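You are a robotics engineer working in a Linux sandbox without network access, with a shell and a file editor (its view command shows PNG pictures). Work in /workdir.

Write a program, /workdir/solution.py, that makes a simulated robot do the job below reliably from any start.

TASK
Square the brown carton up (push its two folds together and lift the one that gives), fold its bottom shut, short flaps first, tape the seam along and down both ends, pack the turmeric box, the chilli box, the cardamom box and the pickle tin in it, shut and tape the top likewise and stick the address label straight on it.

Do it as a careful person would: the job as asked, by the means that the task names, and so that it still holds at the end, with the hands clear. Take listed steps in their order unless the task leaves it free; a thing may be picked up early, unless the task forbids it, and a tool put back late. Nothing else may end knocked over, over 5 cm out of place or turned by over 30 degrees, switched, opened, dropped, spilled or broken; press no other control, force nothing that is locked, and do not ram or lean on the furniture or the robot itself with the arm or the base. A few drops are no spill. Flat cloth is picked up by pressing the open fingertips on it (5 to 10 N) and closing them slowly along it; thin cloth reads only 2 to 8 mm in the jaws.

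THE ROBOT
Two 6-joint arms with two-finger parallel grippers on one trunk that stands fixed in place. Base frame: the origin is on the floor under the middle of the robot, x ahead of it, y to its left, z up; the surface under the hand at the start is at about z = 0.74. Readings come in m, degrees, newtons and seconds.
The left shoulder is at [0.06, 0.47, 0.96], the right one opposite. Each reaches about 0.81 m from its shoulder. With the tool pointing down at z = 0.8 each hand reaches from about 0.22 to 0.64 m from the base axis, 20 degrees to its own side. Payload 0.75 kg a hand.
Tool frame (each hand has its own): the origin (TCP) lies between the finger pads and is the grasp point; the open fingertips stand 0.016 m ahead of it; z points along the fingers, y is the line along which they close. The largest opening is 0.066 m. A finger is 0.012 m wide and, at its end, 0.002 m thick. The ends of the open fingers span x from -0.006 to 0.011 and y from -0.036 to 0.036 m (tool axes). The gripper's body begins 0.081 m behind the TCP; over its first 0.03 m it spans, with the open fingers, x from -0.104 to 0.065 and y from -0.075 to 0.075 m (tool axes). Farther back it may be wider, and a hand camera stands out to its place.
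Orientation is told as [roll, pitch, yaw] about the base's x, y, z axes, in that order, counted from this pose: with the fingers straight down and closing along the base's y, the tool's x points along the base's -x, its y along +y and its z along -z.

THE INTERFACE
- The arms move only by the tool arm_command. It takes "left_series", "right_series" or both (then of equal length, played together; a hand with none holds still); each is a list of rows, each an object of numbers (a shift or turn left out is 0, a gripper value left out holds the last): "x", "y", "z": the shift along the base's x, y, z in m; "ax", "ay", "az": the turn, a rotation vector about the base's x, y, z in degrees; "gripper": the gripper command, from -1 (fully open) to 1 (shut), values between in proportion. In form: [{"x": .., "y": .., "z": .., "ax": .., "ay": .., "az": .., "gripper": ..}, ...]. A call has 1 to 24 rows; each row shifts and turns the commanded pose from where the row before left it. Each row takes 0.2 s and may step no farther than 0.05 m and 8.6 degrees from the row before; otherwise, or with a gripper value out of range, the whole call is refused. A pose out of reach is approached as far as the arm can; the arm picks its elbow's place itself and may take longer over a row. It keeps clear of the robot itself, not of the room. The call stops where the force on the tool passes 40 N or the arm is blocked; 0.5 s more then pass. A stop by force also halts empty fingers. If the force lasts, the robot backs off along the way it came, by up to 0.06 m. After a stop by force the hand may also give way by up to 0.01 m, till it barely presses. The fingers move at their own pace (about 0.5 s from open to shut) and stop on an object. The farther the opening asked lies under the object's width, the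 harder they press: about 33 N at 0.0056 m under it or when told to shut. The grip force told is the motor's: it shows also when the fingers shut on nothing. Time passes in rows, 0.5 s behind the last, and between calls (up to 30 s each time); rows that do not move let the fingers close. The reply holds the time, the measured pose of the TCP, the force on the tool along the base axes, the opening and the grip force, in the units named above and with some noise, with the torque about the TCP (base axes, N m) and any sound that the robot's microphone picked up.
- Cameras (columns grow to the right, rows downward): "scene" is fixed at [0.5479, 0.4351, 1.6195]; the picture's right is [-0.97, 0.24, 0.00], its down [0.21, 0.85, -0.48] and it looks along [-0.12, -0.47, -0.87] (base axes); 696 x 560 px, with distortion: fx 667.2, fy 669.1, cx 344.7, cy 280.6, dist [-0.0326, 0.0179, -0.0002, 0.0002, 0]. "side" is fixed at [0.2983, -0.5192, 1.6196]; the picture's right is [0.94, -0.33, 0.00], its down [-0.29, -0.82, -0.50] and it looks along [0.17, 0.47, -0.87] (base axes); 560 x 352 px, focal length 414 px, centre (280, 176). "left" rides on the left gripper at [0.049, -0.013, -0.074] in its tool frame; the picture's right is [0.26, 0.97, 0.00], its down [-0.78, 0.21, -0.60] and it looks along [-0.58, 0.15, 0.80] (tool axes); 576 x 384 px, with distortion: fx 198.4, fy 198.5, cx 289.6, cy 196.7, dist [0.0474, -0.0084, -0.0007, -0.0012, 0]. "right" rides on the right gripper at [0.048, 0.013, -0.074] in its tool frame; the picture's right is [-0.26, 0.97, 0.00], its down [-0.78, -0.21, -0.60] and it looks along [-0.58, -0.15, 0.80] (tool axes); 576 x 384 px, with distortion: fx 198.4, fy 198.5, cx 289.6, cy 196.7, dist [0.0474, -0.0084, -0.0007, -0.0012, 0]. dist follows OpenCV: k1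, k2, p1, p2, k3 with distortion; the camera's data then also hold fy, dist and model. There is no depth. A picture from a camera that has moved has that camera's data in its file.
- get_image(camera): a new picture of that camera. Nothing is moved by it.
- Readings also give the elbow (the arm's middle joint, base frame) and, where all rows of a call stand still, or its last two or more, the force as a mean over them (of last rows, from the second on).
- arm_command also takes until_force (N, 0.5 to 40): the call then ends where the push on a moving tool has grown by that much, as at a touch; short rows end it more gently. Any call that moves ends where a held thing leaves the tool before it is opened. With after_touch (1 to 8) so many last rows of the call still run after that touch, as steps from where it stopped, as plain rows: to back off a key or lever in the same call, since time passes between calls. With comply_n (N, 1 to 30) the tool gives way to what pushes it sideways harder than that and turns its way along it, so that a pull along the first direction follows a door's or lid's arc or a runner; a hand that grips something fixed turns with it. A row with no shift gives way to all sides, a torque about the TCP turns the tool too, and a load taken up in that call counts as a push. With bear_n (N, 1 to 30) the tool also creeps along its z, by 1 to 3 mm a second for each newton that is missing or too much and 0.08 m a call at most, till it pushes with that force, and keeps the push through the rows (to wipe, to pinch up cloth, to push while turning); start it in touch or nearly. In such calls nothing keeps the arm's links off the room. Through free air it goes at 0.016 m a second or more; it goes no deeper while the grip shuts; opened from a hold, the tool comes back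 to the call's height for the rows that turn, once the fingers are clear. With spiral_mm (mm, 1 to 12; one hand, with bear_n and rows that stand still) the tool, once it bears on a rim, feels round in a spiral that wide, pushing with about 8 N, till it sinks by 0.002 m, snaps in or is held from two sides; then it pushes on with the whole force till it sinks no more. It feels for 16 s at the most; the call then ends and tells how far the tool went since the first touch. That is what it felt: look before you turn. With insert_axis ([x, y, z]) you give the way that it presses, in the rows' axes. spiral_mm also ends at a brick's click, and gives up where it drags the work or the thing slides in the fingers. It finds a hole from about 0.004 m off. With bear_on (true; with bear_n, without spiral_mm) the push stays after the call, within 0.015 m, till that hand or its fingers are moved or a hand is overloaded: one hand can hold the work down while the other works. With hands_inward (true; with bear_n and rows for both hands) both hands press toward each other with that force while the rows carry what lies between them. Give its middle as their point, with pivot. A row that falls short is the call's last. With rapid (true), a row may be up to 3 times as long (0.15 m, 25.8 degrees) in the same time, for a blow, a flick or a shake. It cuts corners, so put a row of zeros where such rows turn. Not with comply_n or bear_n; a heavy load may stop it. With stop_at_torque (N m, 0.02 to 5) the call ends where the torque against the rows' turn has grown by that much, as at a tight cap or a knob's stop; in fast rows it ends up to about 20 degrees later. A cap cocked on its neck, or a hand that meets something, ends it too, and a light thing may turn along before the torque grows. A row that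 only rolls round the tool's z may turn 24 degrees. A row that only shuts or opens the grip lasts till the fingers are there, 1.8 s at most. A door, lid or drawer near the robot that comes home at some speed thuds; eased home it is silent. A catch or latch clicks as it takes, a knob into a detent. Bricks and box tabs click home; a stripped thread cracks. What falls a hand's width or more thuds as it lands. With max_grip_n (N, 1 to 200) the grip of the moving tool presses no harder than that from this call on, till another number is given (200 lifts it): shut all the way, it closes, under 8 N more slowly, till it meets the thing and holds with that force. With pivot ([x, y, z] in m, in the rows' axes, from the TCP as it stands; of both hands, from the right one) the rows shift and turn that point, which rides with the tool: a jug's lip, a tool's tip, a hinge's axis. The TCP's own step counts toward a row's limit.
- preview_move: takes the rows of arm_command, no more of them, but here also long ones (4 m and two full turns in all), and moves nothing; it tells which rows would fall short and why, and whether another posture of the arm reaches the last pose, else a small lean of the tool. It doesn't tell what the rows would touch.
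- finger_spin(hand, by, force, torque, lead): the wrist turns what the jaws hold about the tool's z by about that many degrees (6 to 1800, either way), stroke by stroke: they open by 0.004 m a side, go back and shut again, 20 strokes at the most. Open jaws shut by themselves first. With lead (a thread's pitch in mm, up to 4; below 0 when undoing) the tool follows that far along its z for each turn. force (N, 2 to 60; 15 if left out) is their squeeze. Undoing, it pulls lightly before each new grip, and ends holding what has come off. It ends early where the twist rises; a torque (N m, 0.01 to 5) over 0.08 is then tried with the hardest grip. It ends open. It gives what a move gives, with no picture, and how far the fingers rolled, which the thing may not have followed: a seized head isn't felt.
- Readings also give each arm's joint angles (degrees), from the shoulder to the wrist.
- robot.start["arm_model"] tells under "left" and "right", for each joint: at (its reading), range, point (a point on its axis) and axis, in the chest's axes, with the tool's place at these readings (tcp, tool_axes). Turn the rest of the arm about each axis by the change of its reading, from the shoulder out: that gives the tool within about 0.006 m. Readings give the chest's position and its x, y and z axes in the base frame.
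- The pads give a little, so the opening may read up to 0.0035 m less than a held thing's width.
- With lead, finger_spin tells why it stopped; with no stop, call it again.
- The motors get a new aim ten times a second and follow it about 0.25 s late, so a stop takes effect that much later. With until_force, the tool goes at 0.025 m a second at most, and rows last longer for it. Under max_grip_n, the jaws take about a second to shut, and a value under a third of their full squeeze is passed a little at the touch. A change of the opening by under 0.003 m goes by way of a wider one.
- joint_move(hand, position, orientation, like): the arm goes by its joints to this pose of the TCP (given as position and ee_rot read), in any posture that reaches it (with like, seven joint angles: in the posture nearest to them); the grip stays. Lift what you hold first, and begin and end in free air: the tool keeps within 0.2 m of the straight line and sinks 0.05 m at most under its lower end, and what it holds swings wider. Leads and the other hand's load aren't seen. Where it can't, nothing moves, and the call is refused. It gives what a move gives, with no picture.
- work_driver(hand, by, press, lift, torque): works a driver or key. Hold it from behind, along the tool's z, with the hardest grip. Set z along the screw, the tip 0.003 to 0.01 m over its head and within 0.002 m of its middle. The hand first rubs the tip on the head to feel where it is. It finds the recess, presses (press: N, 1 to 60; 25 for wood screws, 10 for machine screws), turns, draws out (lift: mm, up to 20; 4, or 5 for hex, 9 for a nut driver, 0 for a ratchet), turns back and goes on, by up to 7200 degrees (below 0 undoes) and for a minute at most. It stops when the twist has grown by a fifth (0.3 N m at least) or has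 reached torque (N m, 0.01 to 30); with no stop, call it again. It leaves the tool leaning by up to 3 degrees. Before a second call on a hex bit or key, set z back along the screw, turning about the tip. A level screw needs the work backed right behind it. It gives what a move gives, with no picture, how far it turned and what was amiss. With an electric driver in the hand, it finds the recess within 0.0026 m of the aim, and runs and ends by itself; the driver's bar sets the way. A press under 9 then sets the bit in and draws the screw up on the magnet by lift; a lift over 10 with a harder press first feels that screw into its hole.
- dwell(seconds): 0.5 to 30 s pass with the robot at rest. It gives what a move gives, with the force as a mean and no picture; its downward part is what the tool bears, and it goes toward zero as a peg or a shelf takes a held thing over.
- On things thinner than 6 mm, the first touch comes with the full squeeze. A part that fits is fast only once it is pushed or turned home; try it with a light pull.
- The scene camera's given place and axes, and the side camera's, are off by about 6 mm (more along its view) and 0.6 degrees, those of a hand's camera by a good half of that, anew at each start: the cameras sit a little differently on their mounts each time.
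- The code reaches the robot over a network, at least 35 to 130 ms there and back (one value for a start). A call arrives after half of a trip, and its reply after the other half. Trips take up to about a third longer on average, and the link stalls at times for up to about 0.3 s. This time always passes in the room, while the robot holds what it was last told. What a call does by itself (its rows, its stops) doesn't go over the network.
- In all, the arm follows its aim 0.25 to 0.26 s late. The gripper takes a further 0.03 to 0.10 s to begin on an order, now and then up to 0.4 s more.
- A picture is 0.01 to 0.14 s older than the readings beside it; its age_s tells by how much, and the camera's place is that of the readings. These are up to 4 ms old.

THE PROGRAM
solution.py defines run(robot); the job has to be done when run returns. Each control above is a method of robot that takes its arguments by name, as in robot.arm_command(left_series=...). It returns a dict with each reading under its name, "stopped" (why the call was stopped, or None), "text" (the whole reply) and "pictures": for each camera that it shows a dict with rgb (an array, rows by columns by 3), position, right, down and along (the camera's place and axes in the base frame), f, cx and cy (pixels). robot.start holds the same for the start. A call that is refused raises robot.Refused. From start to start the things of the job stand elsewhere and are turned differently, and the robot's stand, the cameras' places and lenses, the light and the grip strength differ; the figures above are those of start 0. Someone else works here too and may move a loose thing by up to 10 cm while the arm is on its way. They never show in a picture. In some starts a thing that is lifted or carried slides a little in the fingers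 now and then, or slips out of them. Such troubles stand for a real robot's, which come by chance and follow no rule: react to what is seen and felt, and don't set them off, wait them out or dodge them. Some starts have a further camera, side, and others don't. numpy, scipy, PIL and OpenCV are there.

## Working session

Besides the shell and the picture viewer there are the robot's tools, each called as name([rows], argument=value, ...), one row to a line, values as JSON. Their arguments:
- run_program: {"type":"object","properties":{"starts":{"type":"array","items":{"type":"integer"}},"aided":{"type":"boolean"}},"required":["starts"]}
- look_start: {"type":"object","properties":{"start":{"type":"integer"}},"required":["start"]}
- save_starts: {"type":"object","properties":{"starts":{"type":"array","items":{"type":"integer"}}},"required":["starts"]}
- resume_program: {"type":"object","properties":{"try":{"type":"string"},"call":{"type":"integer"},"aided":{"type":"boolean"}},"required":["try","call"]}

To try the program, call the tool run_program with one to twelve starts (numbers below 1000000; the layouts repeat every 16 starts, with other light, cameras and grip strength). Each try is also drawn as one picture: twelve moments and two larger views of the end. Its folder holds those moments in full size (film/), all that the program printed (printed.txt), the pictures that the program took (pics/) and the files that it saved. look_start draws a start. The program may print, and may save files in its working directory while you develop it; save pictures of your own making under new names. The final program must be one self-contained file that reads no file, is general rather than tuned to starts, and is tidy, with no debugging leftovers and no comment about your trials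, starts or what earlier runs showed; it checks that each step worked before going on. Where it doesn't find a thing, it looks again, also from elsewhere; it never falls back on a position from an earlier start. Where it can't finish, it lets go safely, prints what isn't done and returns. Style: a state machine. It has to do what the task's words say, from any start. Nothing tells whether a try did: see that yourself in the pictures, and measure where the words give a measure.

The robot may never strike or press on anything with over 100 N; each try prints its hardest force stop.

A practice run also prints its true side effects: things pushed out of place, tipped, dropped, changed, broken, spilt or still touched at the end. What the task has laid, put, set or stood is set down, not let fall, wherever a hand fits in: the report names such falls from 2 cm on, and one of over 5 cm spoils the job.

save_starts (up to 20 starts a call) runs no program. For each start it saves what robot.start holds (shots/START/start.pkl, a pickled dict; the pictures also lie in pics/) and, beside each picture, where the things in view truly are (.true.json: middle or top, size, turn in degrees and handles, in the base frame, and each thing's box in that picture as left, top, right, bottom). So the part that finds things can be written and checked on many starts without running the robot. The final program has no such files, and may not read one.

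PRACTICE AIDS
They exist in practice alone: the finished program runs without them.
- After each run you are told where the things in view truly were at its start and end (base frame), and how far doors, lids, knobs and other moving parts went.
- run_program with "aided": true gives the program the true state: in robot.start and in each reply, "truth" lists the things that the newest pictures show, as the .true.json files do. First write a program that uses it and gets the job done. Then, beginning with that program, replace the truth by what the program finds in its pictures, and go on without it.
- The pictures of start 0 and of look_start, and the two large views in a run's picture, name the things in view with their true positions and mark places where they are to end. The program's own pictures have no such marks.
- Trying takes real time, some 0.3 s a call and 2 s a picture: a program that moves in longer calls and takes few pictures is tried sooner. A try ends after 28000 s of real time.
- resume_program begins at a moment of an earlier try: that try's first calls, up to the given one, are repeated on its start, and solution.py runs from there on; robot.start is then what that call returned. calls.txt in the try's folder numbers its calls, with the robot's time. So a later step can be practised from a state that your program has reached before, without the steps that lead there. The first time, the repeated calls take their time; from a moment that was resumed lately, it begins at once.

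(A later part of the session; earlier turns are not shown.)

run_program(starts=[129,130,131,132,133,134,135,136,137,138,139,144])

```text
start 129: the program ran to its end; ended at 1084 s after 739 calls; force stops 0; side effects: none; picture: runs/082_start129/film.png
truly, at the start (base frame, m): brown carton middle [0.46, -0.231, 0.742], turned -92.0 degrees; turmeric box middle [0.382, 0.225, 0.757], turned -31.0 degrees; brown carton inside top [0.415, -0.229, 0.828], turned -92.0 degrees; chilli box middle [0.388, 0.072, 0.757], turned 30.0 degrees; cardamom box middle [0.539, 0.222, 0.755], turned 149.0 degrees; pickle tin middle [0.383, -0.047, 0.761], turned 126.0 degrees; address label middle [0.578, 0.038, 0.815], turned -89.0 degrees; brown carton left bottom flap middle [0.371, -0.192, 0.749], turned to 0.0 degrees (shut 90.0, open 0.0); brown carton front bottom flap middle [0.366, -0.227, 0.742], turned to 0.0 degrees (shut 90.0, open 0.0); brown carton left wall middle [0.461, -0.195, 0.749], turned to 2.0 degrees (shut 90.0, open 0.0); brown carton back bottom flap middle [0.359, -0.397, 0.752], turned to 0.0 degrees (shut 90.0, open 0.0); brown carton left top flap middle [0.551, -0.199, 0.749], turned to 0.0 degrees (shut 90.0, open 0.0); brown carton back wall middle [0.453, -0.4, 0.752], turned to 178.0 degrees (shut 90.0, open 0.0); brown carton front top flap middle [0.554, -0.234, 0.742], turned to 0.0 degrees (shut 90.0, open 0.0); brown carton right bottom flap middle [0.362, -0.432, 0.745], turned to -0.0 degrees (shut 90.0, open 0.0); brown carton right wall middle [0.452, -0.436, 0.745], turned to 2.0 degrees (shut 90.0, open 0.0)
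truly, at the end (base frame, m): brown carton middle [0.515, -0.104, 0.792], turned -63.0 degrees; address label middle [0.399, -0.165, 0.845], turned -154.0 degrees; brown carton right top flap middle [0.474, -0.216, 0.838], turned to 91.8 degrees (shut 90.0, open 0.0); brown carton back top flap middle [0.4, -0.167, 0.843], turned to 90.2 degrees (shut 90.0, open 0.0)
truly, parts that move: brown carton left bottom flap turns from 90 (shut) to 0 (open) degrees: 0 at the start, 0 to 94.9 on the way, 89.7 at the end; brown carton front bottom flap turns from 90 (shut) to 0 (open) degrees: 0 at the start, -0.1 to 90.3 on the way, 90 at the end; brown carton left wall turns from 90 (shut) to 0 (open) degrees: 2 at the start, 2 to 135 on the way, 88.9 at the end; brown carton back bottom flap turns from 90 (shut) to 0 (open) degrees: 0 at the start, -0.2 to 90.3 on the way, 90 at the end; brown carton left top flap turns from 90 (shut) to 0 (open) degrees: 0 at the start, 0 to 94.4 on the way, 89.9 at the end; brown carton back wall turns from 90 (shut) to 0 (open) degrees: 178 at the start, 45 to 178 on the way, 91.1 at the end; brown carton front top flap turns from 90 (shut) to 0 (open) degrees: 0 at the start, -0.4 to 90.3 on the way, 90.2 at the end; brown carton right bottom flap turns from 90 (shut) to 0 (open) degrees: -0 at the start, -0 to 172 on the way, 89.7 at the end
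The job is done.

start 130: the program ran to its end; ended at 983 s after 676 calls; force stops 0; side effects: none; picture: runs/082_start130/film.png
truly, at the start (base frame, m): brown carton middle [0.496, -0.185, 0.742], turned -90.0 degrees; turmeric box middle [0.35, -0.007, 0.757], turned 166.0 degrees; brown carton inside top [0.451, -0.185, 0.828], turned -90.0 degrees; chilli box middle [0.399, 0.149, 0.757], turned -157.0 degrees; cardamom box middle [0.501, 0.02, 0.755], turned -80.0 degrees; pickle tin middle [0.51, 0.212, 0.761], turned 25.0 degrees; address label middle [0.616, 0.065, 0.815], turned -90.0 degrees; brown carton left bottom flap middle [0.406, -0.15, 0.749], turned to 0.0 degrees (shut 90.0, open 0.0); brown carton front bottom flap middle [0.402, -0.185, 0.742], turned to 0.0 degrees (shut 90.0, open 0.0); brown carton left wall middle [0.496, -0.15, 0.749], turned to 2.0 degrees (shut 90.0, open 0.0); brown carton back bottom flap middle [0.402, -0.355, 0.752], turned to 0.0 degrees (shut 90.0, open 0.0); brown carton left top flap middle [0.586, -0.15, 0.749], turned to 0.0 degrees (shut 90.0, open 0.0); brown carton back wall middle [0.496, -0.355, 0.752], turned to 178.0 degrees (shut 90.0, open 0.0); brown carton front top flap middle [0.59, -0.185, 0.742], turned to 0.0 degrees (shut 90.0, open 0.0); brown carton right bottom flap middle [0.406, -0.39, 0.745], turned to -0.0 degrees (shut 90.0, open 0.0); brown carton right wall middle [0.496, -0.39, 0.745], turned to 2.0 degrees (shut 90.0, open 0.0)
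truly, at the end (base frame, m): brown carton middle [0.508, -0.105, 0.792], turned -64.0 degrees; address label middle [0.391, -0.167, 0.845], turned -156.0 degrees; brown carton right top flap middle [0.465, -0.215, 0.838], turned to 91.0 degrees (shut 90.0, open 0.0); brown carton back top flap middle [0.393, -0.165, 0.843], turned to 90.1 degrees (shut 90.0, open 0.0)
truly, parts that move: brown carton left bottom flap turns from 90 (shut) to 0 (open) degrees: 0 at the start, 0 to 94.2 on the way, 89.7 at the end; brown carton front bottom flap turns from 90 (shut) to 0 (open) degrees: 0 at the start, 0 to 90.3 on the way, 90 at the end; brown carton left wall turns from 90 (shut) to 0 (open) degrees: 2 at the start, 2 to 135 on the way, 88.7 at the end; brown carton back bottom flap turns from 90 (shut) to 0 (open) degrees: 0 at the start, -0.7 to 90.3 on the way, 90 at the end; brown carton left top flap turns from 90 (shut) to 0 (open) degrees: 0 at the start, 0 to 94.6 on the way, 89.9 at the end; brown carton back wall turns from 90 (shut) to 0 (open) degrees: 178 at the start, 45 to 178 on the way, 91.3 at the end; brown carton front top flap turns from 90 (shut) to 0 (open) degrees: 0 at the start, 0 to 90.3 on the way, 90.2 at the end; brown carton right bottom flap turns from 90 (shut) to 0 (open) degrees: -0 at the start, -0 to 172 on the way, 89.7 at the end
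The job is done.

start 131: the program ran to its end; ended at 976 s after 683 calls; force stops 0; side effects: none; picture: runs/082_start131/film.png
truly, at the start (base frame, m): brown carton middle [0.509, -0.007, 0.742], turned -90.0 degrees; turmeric box middle [0.318, 0.113, 0.757], turned -31.0 degrees; brown carton inside top [0.464, -0.007, 0.828], turned -90.0 degrees; chilli box middle [0.377, 0.314, 0.757], turned -90.0 degrees; cardamom box middle [0.412, 0.184, 0.755], turned -91.0 degrees; pickle tin middle [0.616, 0.351, 0.761], turned -14.0 degrees; address label middle [0.539, 0.225, 0.815], turned -91.0 degrees; brown carton front bottom flap middle [0.415, -0.007, 0.742], turned to 0.0 degrees (shut 90.0, open 0.0); brown carton left bottom flap middle [0.419, 0.028, 0.749], turned to 0.0 degrees (shut 90.0, open 0.0); brown carton back bottom flap middle [0.417, -0.177, 0.752], turned to 0.0 degrees (shut 90.0, open 0.0); label feeder middle [0.565, 0.225, 0.777], turned -91.0 degrees; brown carton right bottom flap middle [0.421, -0.212, 0.745], turned to -0.0 degrees (shut 90.0, open 0.0); brown carton left wall middle [0.509, 0.028, 0.749], turned to 2.0 degrees (shut 90.0, open 0.0); brown carton back wall middle [0.511, -0.177, 0.752], turned to 178.0 degrees (shut 90.0, open 0.0); brown carton right wall middle [0.511, -0.212, 0.745], turned to 2.0 degrees (shut 90.0, open 0.0); brown carton left top flap middle [0.599, 0.029, 0.749], turned to 0.0 degrees (shut 90.0, open 0.0)
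truly, at the end (base frame, m): brown carton middle [0.51, -0.102, 0.792], turned -64.0 degrees; address label middle [0.394, -0.164, 0.845], turned -154.0 degrees; brown carton right top flap middle [0.467, -0.213, 0.837], turned to 92.9 degrees (shut 90.0, open 0.0); brown carton back top flap middle [0.395, -0.164, 0.843], turned to 90.2 degrees (shut 90.0, open 0.0)
truly, parts that move: brown carton front bottom flap turns from 90 (shut) to 0 (open) degrees: 0 at the start, -1.2 to 90.3 on the way, 90 at the end; brown carton left bottom flap turns from 90 (shut) to 0 (open) degrees: 0 at the start, 0 to 94.5 on the way, 89.7 at the end; brown carton back bottom flap turns from 90 (shut) to 0 (open) degrees: 0 at the start, -1.6 to 90.3 on the way, 90 at the end; brown carton right bottom flap turns from 90 (shut) to 0 (open) degrees: -0 at the start, -0 to 172 on the way, 89.7 at the end; brown carton left wall turns from 90 (shut) to 0 (open) degrees: 2 at the start, 2 to 135 on the way, 88.6 at the end; brown carton back wall turns from 90 (shut) to 0 (open) degrees: 178 at the start, 45 to 178 on the way, 91.4 at the end; brown carton right wall turns from 90 (shut) to 0 (open) degrees: 2 at the start, 2 to 135 on the way, 88.6 at the end; brown carton left top flap turns from 90 (shut) to 0 (open) degrees: 0 at the start, 0 to 94.5 on the way, 89.9 at the end
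The job is done.

start 132: the program ran to its end; ended at 1023 s after 726 calls; force stops 0; side effects: none; picture: runs/082_start132/film.png
truly, at the start (base frame, m): brown carton middle [0.514, -0.186, 0.742], turned -94.0 degrees; turmeric box middle [0.446, 0.02, 0.757], turned -6.0 degrees; brown carton inside top [0.47, -0.183, 0.828], turned -94.0 degrees; chilli box middle [0.438, 0.157, 0.757], turned 25.0 degrees; cardamom box middle [0.547, 0.028, 0.755], turned -98.0 degrees; pickle tin middle [0.507, 0.291, 0.761], turned -64.0 degrees; address label middle [0.657, 0.147, 0.815], turned -63.0 degrees; brown carton left bottom flap middle [0.427, -0.145, 0.749], turned to 0.0 degrees (shut 90.0, open 0.0); brown carton front bottom flap middle [0.421, -0.18, 0.742], turned to 0.0 degrees (shut 90.0, open 0.0); brown carton back bottom flap middle [0.41, -0.35, 0.752], turned to 0.0 degrees (shut 90.0, open 0.0); brown carton left wall middle [0.516, -0.151, 0.749], turned to 2.0 degrees (shut 90.0, open 0.0); brown carton right bottom flap middle [0.412, -0.385, 0.745], turned to -0.0 degrees (shut 90.0, open 0.0); brown carton back wall middle [0.503, -0.356, 0.752], turned to 178.0 degrees (shut 90.0, open 0.0); brown carton right wall middle [0.501, -0.391, 0.745], turned to 2.0 degrees (shut 90.0, open 0.0); brown carton left top flap middle [0.606, -0.157, 0.749], turned to 0.0 degrees (shut 90.0, open 0.0); brown carton front top flap middle [0.608, -0.192, 0.742], turned to 0.0 degrees (shut 90.0, open 0.0)
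truly, at the end (base frame, m): brown carton middle [0.514, -0.102, 0.792], turned -63.0 degrees; address label middle [0.398, -0.16, 0.845], turned -155.0 degrees; brown carton right top flap middle [0.472, -0.213, 0.838], turned to 91.4 degrees (shut 90.0, open 0.0); brown carton back top flap middle [0.399, -0.164, 0.843], turned to 90.1 degrees (shut 90.0, open 0.0)
truly, parts that move: brown carton left bottom flap turns from 90 (shut) to 0 (open) degrees: 0 at the start, 0 to 95 on the way, 89.7 at the end; brown carton front bottom flap turns from 90 (shut) to 0 (open) degrees: 0 at the start, -0.6 to 90.3 on the way, 90 at the end; brown carton back bottom flap turns from 90 (shut) to 0 (open) degrees: 0 at the start, -1.2 to 90.3 on the way, 90 at the end; brown carton left wall turns from 90 (shut) to 0 (open) degrees: 2 at the start, 2 to 135 on the way, 88.8 at the end; brown carton right bottom flap turns from 90 (shut) to 0 (open) degrees: -0 at the start, -0 to 172 on the way, 89.8 at the end; brown carton back wall turns from 90 (shut) to 0 (open) degrees: 178 at the start, 45 to 178 on the way, 91.2 at the end; brown carton right wall turns from 90 (shut) to 0 (open) degrees: 2 at the start, 2 to 135 on the way, 88.8 at the end; brown carton left top flap turns from 90 (shut) to 0 (open) degrees: 0 at the start, 0 to 94.1 on the way, 89.9 at the end
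The job is done.

start 133: the program ran to its end; ended at 1202 s after 826 calls; force stops 0; side effects: none; picture: runs/082_start133/film.png
truly, at the start (base frame, m): turmeric box middle [0.413, -0.015, 0.757], turned 93.0 degrees; brown carton inside top [0.487, -0.21, 0.828], turned -98.0 degrees; chilli box middle [0.358, 0.141, 0.757], turned -142.0 degrees; cardamom box middle [0.497, 0.106, 0.755], turned 18.0 degrees; pickle tin middle [0.574, 0.2, 0.761], turned 134.0 degrees; address label middle [0.616, 0.065, 0.815], turned -90.0 degrees; brown carton left bottom flap middle [0.447, -0.169, 0.749], turned to 0.0 degrees (shut 90.0, open 0.0); brown carton front bottom flap middle [0.438, -0.203, 0.742], turned to 0.0 degrees (shut 90.0, open 0.0); brown carton left wall middle [0.536, -0.181, 0.749], turned to 2.0 degrees (shut 90.0, open 0.0); brown carton back bottom flap middle [0.415, -0.371, 0.752], turned to 0.0 degrees (shut 90.0, open 0.0); brown carton right bottom flap middle [0.414, -0.407, 0.745], turned to -0.0 degrees (shut 90.0, open 0.0); brown carton back wall middle [0.508, -0.384, 0.752], turned to 178.0 degrees (shut 90.0, open 0.0); brown carton left top flap middle [0.625, -0.194, 0.749], turned to 0.0 degrees (shut 90.0, open 0.0); brown carton right wall middle [0.503, -0.419, 0.745], turned to 2.0 degrees (shut 90.0, open 0.0); brown carton front top flap middle [0.624, -0.229, 0.742], turned to 0.0 degrees (shut 90.0, open 0.0); brown carton back top flap middle [0.601, -0.397, 0.752], turned to 0.0 degrees (shut 90.0, open 0.0)
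truly, at the end (base frame, m): brown carton middle [0.512, -0.105, 0.792], turned -60.0 degrees; address label middle [0.4, -0.172, 0.845], turned -151.0 degrees; brown carton right top flap middle [0.477, -0.216, 0.837], turned to 92.8 degrees (shut 90.0, open 0.0); brown carton back top flap middle [0.399, -0.17, 0.843], turned to 90.2 degrees (shut 90.0, open 0.0)
truly, parts that move: brown carton left bottom flap turns from 90 (shut) to 0 (open) degrees: 0 at the start, 0 to 94.6 on the way, 89.7 at the end; brown carton front bottom flap turns from 90 (shut) to 0 (open) degrees: 0 at the start, -0.2 to 90.3 on the way, 90 at the end; brown carton left wall turns from 90 (shut) to 0 (open) degrees: 2 at the start, 2 to 135 on the way, 90.3 at the end; brown carton back bottom flap turns from 90 (shut) to 0 (open) degrees: 0 at the start, -0.2 to 90.3 on the way, 90 at the end; brown carton right bottom flap turns from 90 (shut) to 0 (open) degrees: -0 at the start, -0 to 172 on the way, 89.7 at the end; brown carton back wall turns from 90 (shut) to 0 (open) degrees: 178 at the start, 45 to 178 on the way, 89.7 at the end; brown carton left top flap turns from 90 (shut) to 0 (open) degrees: 0 at the start, 0 to 94.1 on the way, 90 at the end; brown carton right wall turns from 90 (shut) to 0 (open) degrees: 2 at the start, 2 to 135 on the way, 90.3 at the end
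Trouble in pack: the left arm was stopped on its way.
No tape on the seam.
The job is done.

start 134: the program ran to its end; ended at 963 s after 670 calls; force stops 0; side effects: none; picture: runs/082_start134/film.png
truly, at the start (base frame, m): brown carton middle [0.46, -0.081, 0.742], turned -83.0 degrees; turmeric box middle [0.381, 0.138, 0.757], turned 131.0 degrees; brown carton inside top [0.415, -0.086, 0.828], turned -83.0 degrees; chilli box middle [0.406, 0.3, 0.757], turned 102.0 degrees; cardamom box middle [0.531, 0.131, 0.755], turned 35.0 degrees; pickle tin middle [0.507, 0.305, 0.761], turned -106.0 degrees; address label middle [0.602, 0.286, 0.815], turned -79.0 degrees; brown carton left bottom flap middle [0.366, -0.057, 0.749], turned to 0.0 degrees (shut 90.0, open 0.0); brown carton front bottom flap middle [0.367, -0.093, 0.742], turned to 0.0 degrees (shut 90.0, open 0.0); brown carton left wall middle [0.455, -0.046, 0.749], turned to 2.0 degrees (shut 90.0, open 0.0); brown carton back bottom flap middle [0.389, -0.261, 0.752], turned to 0.0 degrees (shut 90.0, open 0.0); brown carton back wall middle [0.482, -0.249, 0.752], turned to 178.0 degrees (shut 90.0, open 0.0); brown carton right bottom flap middle [0.397, -0.296, 0.745], turned to -0.0 degrees (shut 90.0, open 0.0); brown carton left top flap middle [0.544, -0.034, 0.749], turned to 0.0 degrees (shut 90.0, open 0.0); brown carton front top flap middle [0.553, -0.068, 0.742], turned to 0.0 degrees (shut 90.0, open 0.0); brown carton right wall middle [0.486, -0.284, 0.745], turned to 2.0 degrees (shut 90.0, open 0.0)
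truly, at the end (base frame, m): brown carton middle [0.513, -0.107, 0.792], turned -64.0 degrees; address label middle [0.399, -0.167, 0.845], turned -154.0 degrees; brown carton right top flap middle [0.469, -0.219, 0.837], turned to 92.8 degrees (shut 90.0, open 0.0); brown carton back top flap middle [0.398, -0.169, 0.843], turned to 90.1 degrees (shut 90.0, open 0.0)
truly, parts that move: brown carton left bottom flap turns from 90 (shut) to 0 (open) degrees: 0 at the start, 0 to 94.6 on the way, 89.7 at the end; brown carton front bottom flap turns from 90 (shut) to 0 (open) degrees: 0 at the start, 0 to 90.3 on the way, 90.1 at the end; brown carton left wall turns from 90 (shut) to 0 (open) degrees: 2 at the start, 2 to 135 on the way, 87.7 at the end; brown carton back bottom flap turns from 90 (shut) to 0 (open) degrees: 0 at the start, -0.9 to 90.3 on the way, 90 at the end; brown carton back wall turns from 90 (shut) to 0 (open) degrees: 178 at the start, 45 to 178 on the way, 92.3 at the end; brown carton right bottom flap turns from 90 (shut) to 0 (open) degrees: -0 at the start, -0 to 172 on the way, 89.7 at the end; brown carton left top flap turns from 90 (shut) to 0 (open) degrees: 0 at the start, 0 to 94.3 on the way, 89.9 at the end; brown carton front top flap turns from 90 (shut) to 0 (open) degrees: 0 at the start, -0.1 to 90.3 on the way, 90.2 at the end
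The job is done.

start 135: the program ran to its end; ended at 1063 s after 755 calls; force stops 0; side effects: none; picture: runs/082_start135/film.png
truly, at the start (base frame, m): brown carton middle [0.501, -0.207, 0.742], turned -101.0 degrees; turmeric box middle [0.395, 0.243, 0.757], turned 103.0 degrees; brown carton inside top [0.457, -0.198, 0.828], turned -101.0 degrees; chilli box middle [0.371, 0.132, 0.757], turned 26.0 degrees; cardamom box middle [0.398, 0.026, 0.755], turned -151.0 degrees; pickle tin middle [0.555, -0.014, 0.761], turned -155.0 degrees; address label middle [0.576, 0.165, 0.815], turned -108.0 degrees; label feeder middle [0.601, 0.157, 0.777], turned -108.0 degrees; brown carton left bottom flap middle [0.42, -0.155, 0.749], turned to 0.0 degrees (shut 90.0, open 0.0); brown carton front bottom flap middle [0.409, -0.188, 0.742], turned to 0.0 degrees (shut 90.0, open 0.0); brown carton left wall middle [0.508, -0.173, 0.749], turned to 2.0 degrees (shut 90.0, open 0.0); brown carton back bottom flap middle [0.375, -0.355, 0.752], turned to 0.0 degrees (shut 90.0, open 0.0); brown carton right bottom flap middle [0.372, -0.39, 0.745], turned to -0.0 degrees (shut 90.0, open 0.0); brown carton back wall middle [0.467, -0.374, 0.752], turned to 178.0 degrees (shut 90.0, open 0.0); brown carton left top flap middle [0.596, -0.19, 0.749], turned to 0.0 degrees (shut 90.0, open 0.0); brown carton front top flap middle [0.593, -0.226, 0.742], turned to 0.0 degrees (shut 90.0, open 0.0)
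truly, at the end (base frame, m): brown carton middle [0.508, -0.102, 0.792], turned -63.0 degrees; address label middle [0.396, -0.159, 0.845], turned -153.0 degrees; brown carton right top flap middle [0.466, -0.213, 0.839], turned to 90.7 degrees (shut 90.0, open 0.0); brown carton back top flap middle [0.392, -0.163, 0.843], turned to 90.1 degrees (shut 90.0, open 0.0)
truly, parts that move: brown carton left bottom flap turns from 90 (shut) to 0 (open) degrees: 0 at the start, 0 to 93.9 on the way, 89.7 at the end; brown carton front bottom flap turns from 90 (shut) to 0 (open) degrees: 0 at the start, 0 to 90.3 on the way, 90 at the end; brown carton left wall turns from 90 (shut) to 0 (open) degrees: 2 at the start, 2 to 135 on the way, 89.6 at the end; brown carton back bottom flap turns from 90 (shut) to 0 (open) degrees: 0 at the start, -0.4 to 90.3 on the way, 90 at the end; brown carton right bottom flap turns from 90 (shut) to 0 (open) degrees: -0 at the start, -0 to 172 on the way, 89.7 at the end; brown carton back wall turns from 90 (shut) to 0 (open) degrees: 178 at the start, 45 to 178 on the way, 90.4 at the end; brown carton left top flap turns from 90 (shut) to 0 (open) degrees: 0 at the start, 0 to 93.7 on the way, 90 at the end; brown carton front top flap turns from 90 (shut) to 0 (open) degrees: 0 at the start, -0.5 to 90.3 on the way, 90.2 at the end
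Trouble in pack: a move was stopped.
The job is done.

start 136: the program ran to its end; ended at 992 s after 689 calls; force stops 0; side effects: none; picture: runs/082_start136/film.png
truly, at the start (base frame, m): brown carton middle [0.482, -0.207, 0.742], turned -96.0 degrees; turmeric box middle [0.327, 0.05, 0.757], turned -159.0 degrees; brown carton inside top [0.438, -0.202, 0.828], turned -96.0 degrees; chilli box middle [0.321, 0.176, 0.757], turned 78.0 degrees; cardamom box middle [0.462, -0.011, 0.755], turned 115.0 degrees; pickle tin middle [0.481, 0.164, 0.761], turned 77.0 degrees; address label middle [0.572, 0.027, 0.815], turned -100.0 degrees; brown carton left bottom flap middle [0.397, -0.162, 0.749], turned to 0.0 degrees (shut 90.0, open 0.0); brown carton front bottom flap middle [0.389, -0.197, 0.742], turned to 0.0 degrees (shut 90.0, open 0.0); brown carton back bottom flap middle [0.37, -0.366, 0.752], turned to 0.0 degrees (shut 90.0, open 0.0); brown carton left wall middle [0.486, -0.172, 0.749], turned to 2.0 degrees (shut 90.0, open 0.0); brown carton back wall middle [0.463, -0.376, 0.752], turned to 178.0 degrees (shut 90.0, open 0.0); brown carton left top flap middle [0.575, -0.182, 0.749], turned to 0.0 degrees (shut 90.0, open 0.0); brown carton front top flap middle [0.575, -0.218, 0.742], turned to 0.0 degrees (shut 90.0, open 0.0); brown carton back top flap middle [0.556, -0.387, 0.752], turned to -0.1 degrees (shut 90.0, open 0.0); label feeder middle [0.598, 0.023, 0.777], turned -100.0 degrees
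truly, at the end (base frame, m): brown carton middle [0.513, -0.1, 0.792], turned -63.0 degrees; address label middle [0.395, -0.161, 0.845], turned -154.0 degrees; brown carton right top flap middle [0.472, -0.212, 0.838], turned to 91.3 degrees (shut 90.0, open 0.0); brown carton back top flap middle [0.399, -0.163, 0.843], turned to 90.2 degrees (shut 90.0, open 0.0)
truly, parts that move: brown carton left bottom flap turns from 90 (shut) to 0 (open) degrees: 0 at the start, 0 to 94.8 on the way, 89.7 at the end; brown carton front bottom flap turns from 90 (shut) to 0 (open) degrees: 0 at the start, 0 to 90.3 on the way, 90.1 at the end; brown carton back bottom flap turns from 90 (shut) to 0 (open) degrees: 0 at the start, -0.6 to 90.3 on the way, 90 at the end; brown carton left wall turns from 90 (shut) to 0 (open) degrees: 2 at the start, 2 to 135 on the way, 89.1 at the end; brown carton back wall turns from 90 (shut) to 0 (open) degrees: 178 at the start, 45 to 178 on the way, 90.9 at the end; brown carton left top flap turns from 90 (shut) to 0 (open) degrees: 0 at the start, 0 to 94.6 on the way, 89.9 at the end; brown carton front top flap turns from 90 (shut) to 0 (open) degrees: 0 at the start, -0.9 to 90.3 on the way, 90.2 at the end; brown carton back top flap turns from 90 (shut) to 0 (open) degrees: -0.1 at the start, -0.8 to 90.3 on the way, 90.2 at the end
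The job is done.

start 137: the program ran to its end; ended at 980 s after 675 calls; force stops 0; side effects: none; picture: runs/082_start137/film.png
truly, at the start (base frame, m): brown carton middle [0.477, -0.238, 0.742], turned -88.0 degrees; turmeric box middle [0.329, 0.003, 0.757], turned -82.0 degrees; brown carton inside top [0.433, -0.24, 0.828], turned -88.0 degrees; chilli box middle [0.366, 0.199, 0.757], turned -50.0 degrees; cardamom box middle [0.461, -0.011, 0.755], turned -56.0 degrees; pickle tin middle [0.49, 0.088, 0.761], turned -39.0 degrees; address label middle [0.581, -0.005, 0.815], turned -93.0 degrees; brown carton left bottom flap middle [0.386, -0.206, 0.749], turned to 0.0 degrees (shut 90.0, open 0.0); brown carton front bottom flap middle [0.384, -0.242, 0.742], turned to 0.0 degrees (shut 90.0, open 0.0); brown carton left wall middle [0.476, -0.203, 0.749], turned to 2.0 degrees (shut 90.0, open 0.0); label feeder middle [0.607, -0.006, 0.777], turned -93.0 degrees; brown carton back bottom flap middle [0.39, -0.411, 0.752], turned to 0.0 degrees (shut 90.0, open 0.0); brown carton back wall middle [0.483, -0.408, 0.752], turned to 178.0 degrees (shut 90.0, open 0.0); brown carton right bottom flap middle [0.395, -0.446, 0.745], turned to -0.0 degrees (shut 90.0, open 0.0); brown carton left top flap middle [0.566, -0.2, 0.749], turned to 0.0 degrees (shut 90.0, open 0.0); brown carton front top flap middle [0.571, -0.235, 0.742], turned to 0.0 degrees (shut 90.0, open 0.0)
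truly, at the end (base frame, m): brown carton middle [0.508, -0.11, 0.792], turned -64.0 degrees; address label middle [0.387, -0.153, 0.845], turned -156.0 degrees; brown carton right top flap middle [0.464, -0.222, 0.838], turned to 91.1 degrees (shut 90.0, open 0.0); brown carton back top flap middle [0.393, -0.172, 0.843], turned to 90.2 degrees (shut 90.0, open 0.0)
truly, parts that move: brown carton left bottom flap turns from 90 (shut) to 0 (open) degrees: 0 at the start, 0 to 94.2 on the way, 89.7 at the end; brown carton front bottom flap turns from 90 (shut) to 0 (open) degrees: 0 at the start, 0 to 90.3 on the way, 90 at the end; brown carton left wall turns from 90 (shut) to 0 (open) degrees: 2 at the start, 2 to 135 on the way, 88 at the end; brown carton back bottom flap turns from 90 (shut) to 0 (open) degrees: 0 at the start, 0 to 90.3 on the way, 90.1 at the end; brown carton back wall turns from 90 (shut) to 0 (open) degrees: 178 at the start, 45 to 178 on the way, 92 at the end; brown carton right bottom flap turns from 90 (shut) to 0 (open) degrees: -0 at the start, -0 to 172 on the way, 89.7 at the end; brown carton left top flap turns from 90 (shut) to 0 (open) degrees: 0 at the start, 0 to 94.1 on the way, 90 at the end; brown carton front top flap turns from 90 (shut) to 0 (open) degrees: 0 at the start, 0 to 90.3 on the way, 90.2 at the end
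The job is done.

start 138: the program ran to its end; ended at 992 s after 708 calls; force stops 0; side effects: none; picture: runs/082_start138/film.png
truly, at the start (base frame, m): brown carton middle [0.39, -0.167, 0.742], turned -80.0 degrees; turmeric box middle [0.323, 0.042, 0.757], turned 47.0 degrees; brown carton inside top [0.346, -0.174, 0.828], turned -80.0 degrees; chilli box middle [0.364, 0.286, 0.757], turned 94.0 degrees; cardamom box middle [0.481, 0.057, 0.755], turned -59.0 degrees; pickle tin middle [0.34, 0.173, 0.761], turned -124.0 degrees; address label middle [0.621, 0.108, 0.815], turned -113.0 degrees; brown carton left wall middle [0.384, -0.132, 0.749], turned to 2.0 degrees (shut 90.0, open 0.0); brown carton left bottom flap middle [0.295, -0.148, 0.749], turned to 0.0 degrees (shut 90.0, open 0.0); brown carton front bottom flap middle [0.298, -0.183, 0.742], turned to 0.0 degrees (shut 90.0, open 0.0); brown carton left top flap middle [0.473, -0.116, 0.749], turned to 0.0 degrees (shut 90.0, open 0.0); brown carton front top flap middle [0.483, -0.15, 0.742], turned to 0.0 degrees (shut 90.0, open 0.0); brown carton back wall middle [0.42, -0.334, 0.752], turned to 178.0 degrees (shut 90.0, open 0.0); brown carton back bottom flap middle [0.327, -0.35, 0.752], turned to 0.0 degrees (shut 90.0, open 0.0); brown carton back top flap middle [0.512, -0.318, 0.752], turned to 0.0 degrees (shut 90.0, open 0.0); brown carton right wall middle [0.426, -0.369, 0.745], turned to 2.0 degrees (shut 90.0, open 0.0)
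truly, at the end (base frame, m): brown carton middle [0.515, -0.1, 0.792], turned -65.0 degrees; address label middle [0.398, -0.156, 0.845], turned -155.0 degrees; brown carton right top flap middle [0.47, -0.211, 0.838], turned to 91.4 degrees (shut 90.0, open 0.0); brown carton back top flap middle [0.398, -0.159, 0.843], turned to 90.2 degrees (shut 90.0, open 0.0)
truly, parts that move: brown carton left wall turns from 90 (shut) to 0 (open) degrees: 2 at the start, 2 to 135 on the way, 88.8 at the end; brown carton left bottom flap turns from 90 (shut) to 0 (open) degrees: 0 at the start, 0 to 94.5 on the way, 89.7 at the end; brown carton front bottom flap turns from 90 (shut) to 0 (open) degrees: 0 at the start, -1.5 to 90.3 on the way, 90 at the end; brown carton left top flap turns from 90 (shut) to 0 (open) degrees: 0 at the start, 0 to 94.4 on the way, 89.9 at the end; brown carton front top flap turns from 90 (shut) to 0 (open) degrees: 0 at the start, -0.6 to 90.3 on the way, 90.2 at the end; brown carton back wall turns from 90 (shut) to 0 (open) degrees: 178 at the start, 45 to 178 on the way, 91.2 at the end; brown carton back bottom flap turns from 90 (shut) to 0 (open) degrees: 0 at the start, -2.9 to 90.3 on the way, 90 at the end; brown carton back top flap turns from 90 (shut) to 0 (open) degrees: 0 at the start, -0.7 to 90.3 on the way, 90.2 at the end
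Trouble in pack: the chilli box is not in the jaws.
The job is done.

start 139: the program ran to its end; ended at 952 s after 647 calls; force stops 0; side effects: none; picture: runs/082_start139/film.png
truly, at the start (base frame, m): brown carton middle [0.446, -0.085, 0.742], turned -90.0 degrees; turmeric box middle [0.285, 0.101, 0.757], turned -86.0 degrees; brown carton inside top [0.401, -0.085, 0.828], turned -90.0 degrees; chilli box middle [0.465, 0.156, 0.757], turned -125.0 degrees; cardamom box middle [0.471, 0.298, 0.755], turned 8.0 degrees; pickle tin middle [0.367, 0.317, 0.761], turned -64.0 degrees; address label middle [0.566, 0.165, 0.815], turned -90.0 degrees; label feeder middle [0.592, 0.165, 0.777], turned -90.0 degrees; brown carton left bottom flap middle [0.356, -0.05, 0.749], turned to 0.0 degrees (shut 90.0, open 0.0); brown carton front bottom flap middle [0.352, -0.085, 0.742], turned to 0.0 degrees (shut 90.0, open 0.0); brown carton left wall middle [0.446, -0.05, 0.749], turned to 2.0 degrees (shut 90.0, open 0.0); brown carton back bottom flap middle [0.352, -0.255, 0.752], turned to 0.0 degrees (shut 90.0, open 0.0); brown carton left top flap middle [0.536, -0.05, 0.749], turned to 0.0 degrees (shut 90.0, open 0.0); brown carton right bottom flap middle [0.356, -0.29, 0.745], turned to -0.0 degrees (shut 90.0, open 0.0); brown carton back wall middle [0.446, -0.255, 0.752], turned to 178.0 degrees (shut 90.0, open 0.0); brown carton front top flap middle [0.54, -0.085, 0.742], turned to 0.0 degrees (shut 90.0, open 0.0)
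truly, at the end (base frame, m): brown carton middle [0.521, -0.104, 0.792], turned -64.0 degrees; address label middle [0.408, -0.166, 0.845], turned -154.0 degrees; brown carton right top flap middle [0.477, -0.216, 0.838], turned to 91.2 degrees (shut 90.0, open 0.0); red tape gun middle [0.451, -0.506, 0.769], turned 9.0 degrees; brown carton back top flap middle [0.407, -0.167, 0.843], turned to 90.2 degrees (shut 90.0, open 0.0)
truly, parts that move: brown carton left bottom flap turns from 90 (shut) to 0 (open) degrees: 0 at the start, 0 to 94.4 on the way, 89.7 at the end; brown carton front bottom flap turns from 90 (shut) to 0 (open) degrees: 0 at the start, 0 to 90.3 on the way, 90 at the end; brown carton left wall turns from 90 (shut) to 0 (open) degrees: 2 at the start, 2 to 135 on the way, 87.7 at the end; brown carton back bottom flap turns from 90 (shut) to 0 (open) degrees: 0 at the start, -0.3 to 90.3 on the way, 90 at the end; brown carton left top flap turns from 90 (shut) to 0 (open) degrees: 0 at the start, 0 to 94.8 on the way, 89.9 at the end; brown carton right bottom flap turns from 90 (shut) to 0 (open) degrees: -0 at the start, -0 to 172 on the way, 89.7 at the end; brown carton back wall turns from 90 (shut) to 0 (open) degrees: 178 at the start, 45 to 178 on the way, 92.3 at the end; brown carton front top flap turns from 90 (shut) to 0 (open) degrees: 0 at the start, -0.2 to 90.3 on the way, 90.2 at the end
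The job is done.

start 144: the program ran to its end; ended at 898 s after 609 calls; force stops 0; side effects: none; picture: runs/082_start144/film.png
truly, at the start (base frame, m): brown carton middle [0.446, -0.085, 0.742], turned -90.0 degrees; turmeric box middle [0.313, 0.108, 0.757], turned -90.0 degrees; brown carton inside top [0.401, -0.085, 0.828], turned -90.0 degrees; chilli box middle [0.371, 0.229, 0.757], turned -142.0 degrees; cardamom box middle [0.453, 0.101, 0.755], turned 70.0 degrees; pickle tin middle [0.473, 0.26, 0.761], turned 174.0 degrees; address label middle [0.566, 0.165, 0.815], turned -90.0 degrees; brown carton left bottom flap middle [0.356, -0.05, 0.749], turned to 0.0 degrees (shut 90.0, open 0.0); brown carton front bottom flap middle [0.352, -0.085, 0.742], turned to 0.0 degrees (shut 90.0, open 0.0); brown carton left wall middle [0.446, -0.05, 0.749], turned to 2.0 degrees (shut 90.0, open 0.0); brown carton back bottom flap middle [0.352, -0.255, 0.752], turned to 0.0 degrees (shut 90.0, open 0.0); brown carton back wall middle [0.446, -0.255, 0.752], turned to 178.0 degrees (shut 90.0, open 0.0); brown carton right bottom flap middle [0.356, -0.29, 0.745], turned to -0.0 degrees (shut 90.0, open 0.0); brown carton left top flap middle [0.536, -0.05, 0.749], turned to 0.0 degrees (shut 90.0, open 0.0); brown carton front top flap middle [0.54, -0.085, 0.742], turned to 0.0 degrees (shut 90.0, open 0.0); brown carton right wall middle [0.446, -0.29, 0.745], turned to 2.0 degrees (shut 90.0, open 0.0)
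truly, at the end (base frame, m): brown carton middle [0.314, -0.216, 0.876], turned -63.0 degrees; turmeric box middle [0.312, 0.108, 0.757], turned -89.0 degrees; brown carton inside top [0.392, -0.178, 0.921], turned -63.0 degrees; chilli box middle [0.371, 0.229, 0.757], turned -142.0 degrees; cardamom box middle [0.313, 0.305, 0.755], turned 70.0 degrees; pickle tin middle [0.473, 0.26, 0.761], turned 174.0 degrees; address label middle [0.566, 0.165, 0.815], turned -90.0 degrees; brown carton front bottom flap middle [0.345, -0.201, 0.954], turned to 52.0 degrees (shut 90.0, open 0.0); brown carton right bottom flap middle [0.427, -0.248, 0.923], turned to 90.3 degrees (shut 90.0, open 0.0); brown carton right wall middle [0.447, -0.287, 0.876], turned to 89.8 degrees (shut 90.0, open 0.0); brown carton back bottom flap middle [0.439, -0.154, 0.953], turned to 53.4 degrees (shut 90.0, open 0.0); red tape gun middle [0.365, -0.534, 0.767], turned 141.0 degrees; brown carton left bottom flap middle [0.357, -0.107, 0.925], turned to 87.5 degrees (shut 90.0, open 0.0); brown carton right top flap middle [0.447, -0.287, 0.787], turned to 0.1 degrees (shut 90.0, open 0.0)
truly, parts that move: brown carton left bottom flap turns from 90 (shut) to 0 (open) degrees: 0 at the start, 0 to 94.4 on the way, 87.5 at the end; brown carton front bottom flap turns from 90 (shut) to 0 (open) degrees: 0 at the start, 0 to 90.3 on the way, 52 at the end; brown carton left wall turns from 90 (shut) to 0 (open) degrees: 2 at the start, 2 to 135 on the way, 89.8 at the end; brown carton back bottom flap turns from 90 (shut) to 0 (open) degrees: 0 at the start, -1 to 90.3 on the way, 53.4 at the end; brown carton back wall turns from 90 (shut) to 0 (open) degrees: 178 at the start, 45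 to 178 on the way, 90.2 at the end; brown carton right bottom flap turns from 90 (shut) to 0 (open) degrees: -0 at the start, -0 to 172 on the way, 90.3 at the end; brown carton left top flap turns from 90 (shut) to 0 (open) degrees: 0 at the start, 0 to 0 on the way, -0 at the end; brown carton front top flap turns from 90 (shut) to 0 (open) degrees: 0 at the start, 0 to 1.5 on the way, 0.8 at the end
Trouble in tape: the gun is not in sight.
The tape gun has shifted in the jaws.
Trouble in tape: the right arm was stopped on its way.
Trouble in tape: the tape gun was not found.
Trouble in tape: the tape gun was not found.
Trouble in tape: the tape gun was not found.
Trouble in tape: the tape gun was not found.
Trouble in tape: the tape gun was not found.
Trouble in tape: the tape gun was not found.
Trouble in tape: the tape gun was not found.
Not done: shut and tape the bottom; pack the goods; shut and tape the top; stick the label on straight.
```

```bash
cd /workdir; python3 dev/f2.py 082; sed -n '/^class Gun/,/^class Feeder/p' src/30_things.py | head -120; sed -n '/^class Eyes/,/def calibrate/p' src/40_sight.py; grep -n "def sure" -B12 -A12 src/*.py | cut -d- -f3- | cut -c1-150
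```

```text
class Gun(Thing):
    """The tape gun, from its handle. Its axes run to the nose, to the roll's side, and along the roller."""
    YAWS, AREA, PERIOD = range(-45, 61, 15), ((0.3, 0.85), (-0.85, -0.25)), 360
    ROLLER, HUB, GRIP, WEIGHT = vec(0.2355, -0.0325, 0), vec(0.132, 0.0263, 0), vec(0.048, 0, -0.007), 4.0
    PARTS = (("red", HUB + UP * 0.025, (0.0373, 0.0373, 0.001), 24),
             ("red", (0.0076, 0, 0), (0.0647, 0.0098, 0.0147), 4),
             ("tape", HUB, (0.0528, 0.0528, 0.0248), 24),
             ("tape", ROLLER, (0.012, 0.012, 0.0248), 12))
    BALLS = np.array([(-0.05, 0, 0, 0.025), (0, 0, 0, 0.025), (0.132, 0.0275, 0, 0.056), (0.225, -0.025, 0, 0.028)])

    @property
    def frame(self):
        return Frame(self.foot + UP * 0.029, about_z(self.yaw))

    @classmethod
    def in_jaws(cls, values):
        """Its frame in tool axes, where it has slid and turned by these values since it was gripped."""
        axes = turn(values[3:]) @ np.diag([1.0, -1, -1])
        return Frame(values[:3] - axes @ cls.GRIP, axes)

    def solids(self, frame=None):
        frame = frame or self.frame
        return [(kind, Box(frame.at(middle), frame.axes, vec(*half), sides))
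                for kind, middle, half, sides in self.PARTS]

    def boxes(self):
        nose = Box(self.frame.at((0.17, -0.012, 0)), self.frame.axes, vec(0.08, 0.033, 0.029))
        return [box for _, box in self.solids()[-3:-1]] + [nose]


@dataclass
class FallenGun(Gun):
    """The tape gun after it has slipped from the jaws."""
    roll: int = 0  # about its handle

    YAWS, AREA = range(0, 360, 15), ((0.2, 0.9), (-0.95, -0.2))
    DRAG = range(0, 62, 12), 0.03, 14
    END, LENGTH = vec(-0.03, 0, 0), 0.278  # where it is picked up, and how far it hangs from there
    LIES = {0: (0.029, 0), 180: (0.021, 4), -90: (0.032, 21), 90: (0.017, 7)}  # by roll: the handle's height and slope

    @property
    def frame(self):
        height, slope = self.LIES[self.roll]
        return Frame(self.foot + UP * height, about_z(self.yaw) @ about_y(-slope) @ turn(AHEAD * self.roll))

    @property
    def top(self):
        return self.frame.at(self.HUB) + UP * 0.034

    def forms(self):
        return [replace(self, roll=roll) for roll in self.LIES]

    def patch(self):
        kind, handle = self.solids()[-3]
        return kind, handle._replace(axes=about_z(self.yaw))

    def solids(self, frame=None):
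        """Its hub counts only where it faces up."""
        return super().solids(frame)[bool(self.roll):]


GOODS = {"turmeric box": ("yellow", (0.09, 0.05, 0.034)), "chilli box": ("red", (0.09, 0.05, 0.034)),
         "cardamom box": ("green", (0.075, 0.045, 0.03)), "pickle tin": ("tin", (0.056, 0.056, 0.042))}

# How a good is gripped: tilted along it, tilted across it, rolled about the fingers, and how far behind its middle.
Hold = namedtuple("Hold", "tilt aside roll behind", defaults=(0, 0, 0.0))


@dataclass
class Good(Thing):
    """A thing to be packed; the jaws take it across its second size."""
    name: str
    lie: tuple = (0, 1, 2)  # which of its sizes run along it, across it and up
    fallen: bool = False  # from the jaws

    YAWS, ROUNDING = range(0, 180, 15), 0.00045
    LIES = (0, 1, 2), (0, 2, 1), (1, 2, 0)

    @property
    def size(self):
        return np.take(GOODS[self.name][1], self.lie)

    @property
    def round(self):
        return self.size[0] == self.size[1]

    @property
    def top(self):
        return self.foot + vec(-0.01, 0, self.size[2] + 0.004)

    @property
    def grip_height(self):
        return max(0.025, self.size[2] - 0.025)

    def forms(self):
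        return [replace(self, lie=lie) for lie in self.LIES] if self.fallen else [self]

    def surroundings(self):
        reach = 0.3 if self.fallen else 0.17
        return [(middle - reach, middle + reach) for middle in (self.x, self.y)]

    def solids(self):
        kind, size = GOODS[self.name]
        axes = about_z(0 if self.round else self.yaw) @ np.eye(3)[list(self.lie)]
        return [(kind, Box(self.foot + UP * self.size[2] / 2, axes, vec(*size) / 2 - self.ROUNDING,
                           24 if kind == "tin" else 4))]

    def balls(self):
        middle = self.foot + UP * self.size[2] / 2
        reach = heading(self.yaw) * (self.size[0] - self.size[1] * 0.9) / 2
        return np.array([(*(middle + reach * k), self.size[1] * 0.55) for k in (-1, 0, 1)])

    def turns(self):
        """The same good under each yaw that it looks the same in."""
        return [replace(self, yaw=self.yaw + a) for a in range(0, 360, 30 if self.round else 180)]

    def grasp(self, hold, lift=0.0, opening=None):
        towards = heading(self.yaw)
        axes = turn(towards * hold.aside) @ leaning(towards, hold.tilt) @ about_z(hold.roll)
        tcp = self.foot + UP * (self.grip_height + lift) - towards * hold.behind
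class Eyes:
    """The cameras, and finding things with them."""
    CELL = 0.004  # of the maps that are searched

    def __init__(self, body):
        self.body = body
        arms = {arm.name: arm for arm in body.arms}
        self.cameras = {name: Camera(name, arms.get(name))
                        for name in sorted({"scene", *arms, *body.robot.start["pictures"]})}

    def look(self, *arms, fixed=True):
        """New views from the hands of these arms and from the fixed cameras."""
        return [View(camera, self.body.robot.get_image(camera=name)["pictures"][name])
                for name, camera in self.cameras.items() if (camera.arm in arms if camera.arm else fixed)]

    def balance(self, views, points):
        for camera in self.cameras.values():
            camera.balance(views, points)

    def grid(self, area, height):
        x, y = np.meshgrid(*[np.arange(low, high, self.CELL) for low, high in area])
        return np.dstack([x, y, np.full(x.shape, height)])

    @staticmethod
    def overlay(views, points, kind):
        """What the views agree on at a grid of points: a colour, and edges as numbers of twice their slope's angle."""
        colour, edges, plain, held = 0, 0, 0.3, 0.5
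        for view in views:
            colours, inside = view.colours(view.project(points)), view.shows(points)
            weight = inside * (1 if kind in ("tin", "paper") else 1 - view.likeness("dark", colours))
            down, across = np.gradient(np.log(colours + 20), axis=(0, 1))
            edge = np.sum((across + 1j * down) ** 2, axis=2)
            colour, plain = colour + weight * view.likeness(kind, colours), plain + weight
            edges, held = edges + inside * edge / (np.abs(edge) + 0.01), held + inside
        return colour / plain - 0.3 * ramp(plain, 0.3, 1), edges / held

    def find_table(self, things, views):
        """The table's near and left edge: the plainest straight lines beyond the things on it."""
        height, near, left = things[0].table, min(thing.x for thing in things), max(thing.y for thing in things)
        points = self.grid(((0.16, near - 0.01), (-0.7, left)), height)
        lines = self.overlay(views, points, "card")[1].real.mean(axis=0)
        near = points[0, lines.argmax(), 0] if lines.max() > 0.2 else near - 0.03
        points = self.grid(((near, near + 0.2), (left + 0.02, left + 0.3)), height)
        lines = -self.overlay(views, points, "card")[1].real.mean(axis=1)
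        return Table(height, near, points[lines.argmax(), 0, 1] if lines.max() > 0.12 else left + 0.03)

    def guesses(self, thing, views, area, others=()):
        """Where the views, laid over each other at the thing's height, show its colour and outline; best first."""
        kind, patch = thing.patch()
        points = self.grid(area, patch.middle[2] + (0 if kind == "card" else patch.half[2]))
        colour, edges = self.overlay(views, points, kind)
        free = np.all([box.distance(points) > 0.01 for box in others] + [points[..., 0] > 0], axis=0)
        reach = self.CELL * (norm(patch.half[:2]) // self.CELL + 3)
        near, found = self.grid([(-reach, reach + 1e-6)] * 2, 0), []
        for yaw in thing.YAWS:
            turned = replace(thing, x=0, y=0, yaw=yaw)
            patch = turned.patch()[1]
            face = ramp(-patch._replace(middle=NONE, half=patch.half + UP).distance(near), -self.CELL, self.CELL)
            down, across = np.gradient(face)
            rim = (across + 1j * down) ** 2
            score = free * (cv2.filter2D(colour, -1, face / face.sum()) / 2 + (
                cv2.filter2D(edges.real, -1, rim.real) + cv2.filter2D(edges.imag, -1, rim.imag)) / np.abs(rim).sum())
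            x, y, _ = points[np.unravel_index(score.argmax(), score.shape)] - patch.middle
            found.append((score.max(), replace(turned, x=x, y=y)))
        return [guess for _, guess in sorted(found, key=lambda item: -item[0])]

    @staticmethod
    def refine(thing, views, reaches=(0.016, 0.008, 0.004)):
        found = fit(lambda values: thing.with_values(values).solids(), thing.values, thing.spread, views, reaches)
        return thing.with_values(found.values), found

    def search(self, thing, views, area, others=()):
        """The thing where it fits the views best, and that fit."""
        near, found = self.refine(thing, views)
        if found.sure and found.support > 0.75:
            return near, found
        fits = [self.refine(guess, views, (0.03, 0.016, 0.008, 0.004))
                for guess in [thing] + self.guesses(thing, views, area, others)[:7]]
        far, best = max(fits, key=lambda pair: pair[1].merit)
        if best.merit < 1.1 * found.merit:
            return near, found
        return replace(far, yaw=thing.yaw + wrap(far.yaw - thing.yaw, thing.PERIOD)), best

    def calibrate(self, things, views, reaches):
        pixels = self.project(middles + np.einsum("nij,nj->ni", spans, marks.local))
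        return np.sum((pixels - marks.pixels) * marks.normals, axis=1) / marks.sigma


class Fit(namedtuple("Fit", "values doubt support count")):
    """Values with their standard errors; the share of the outline in plain view, and the points, that lie on edges."""

    @property
    def merit(self):
        return self.count * self.support

    @property
src/40_sight.py:175:    def sure(self):
        return self.support > (0.35 if self.count > 120 else 0.5) and self.count >= 20 and self.doubt[:2].max() < 0.003


def fit(build, start, spread, views, reaches, guess=None):
    """Adjust the values that `build` makes coloured solids from, till their outlines lie on edges in the views."""
    start, spread = np.asarray(start, float), np.asarray(spread, float)
    moved = np.zeros(len(start)) if guess is None else (guess - start) / spread
    for reach in reaches:
        solids = build(start + moved * spread)
        marks = [view.find_edges(solids, reach) for view in views]

        def misfit(change):
```

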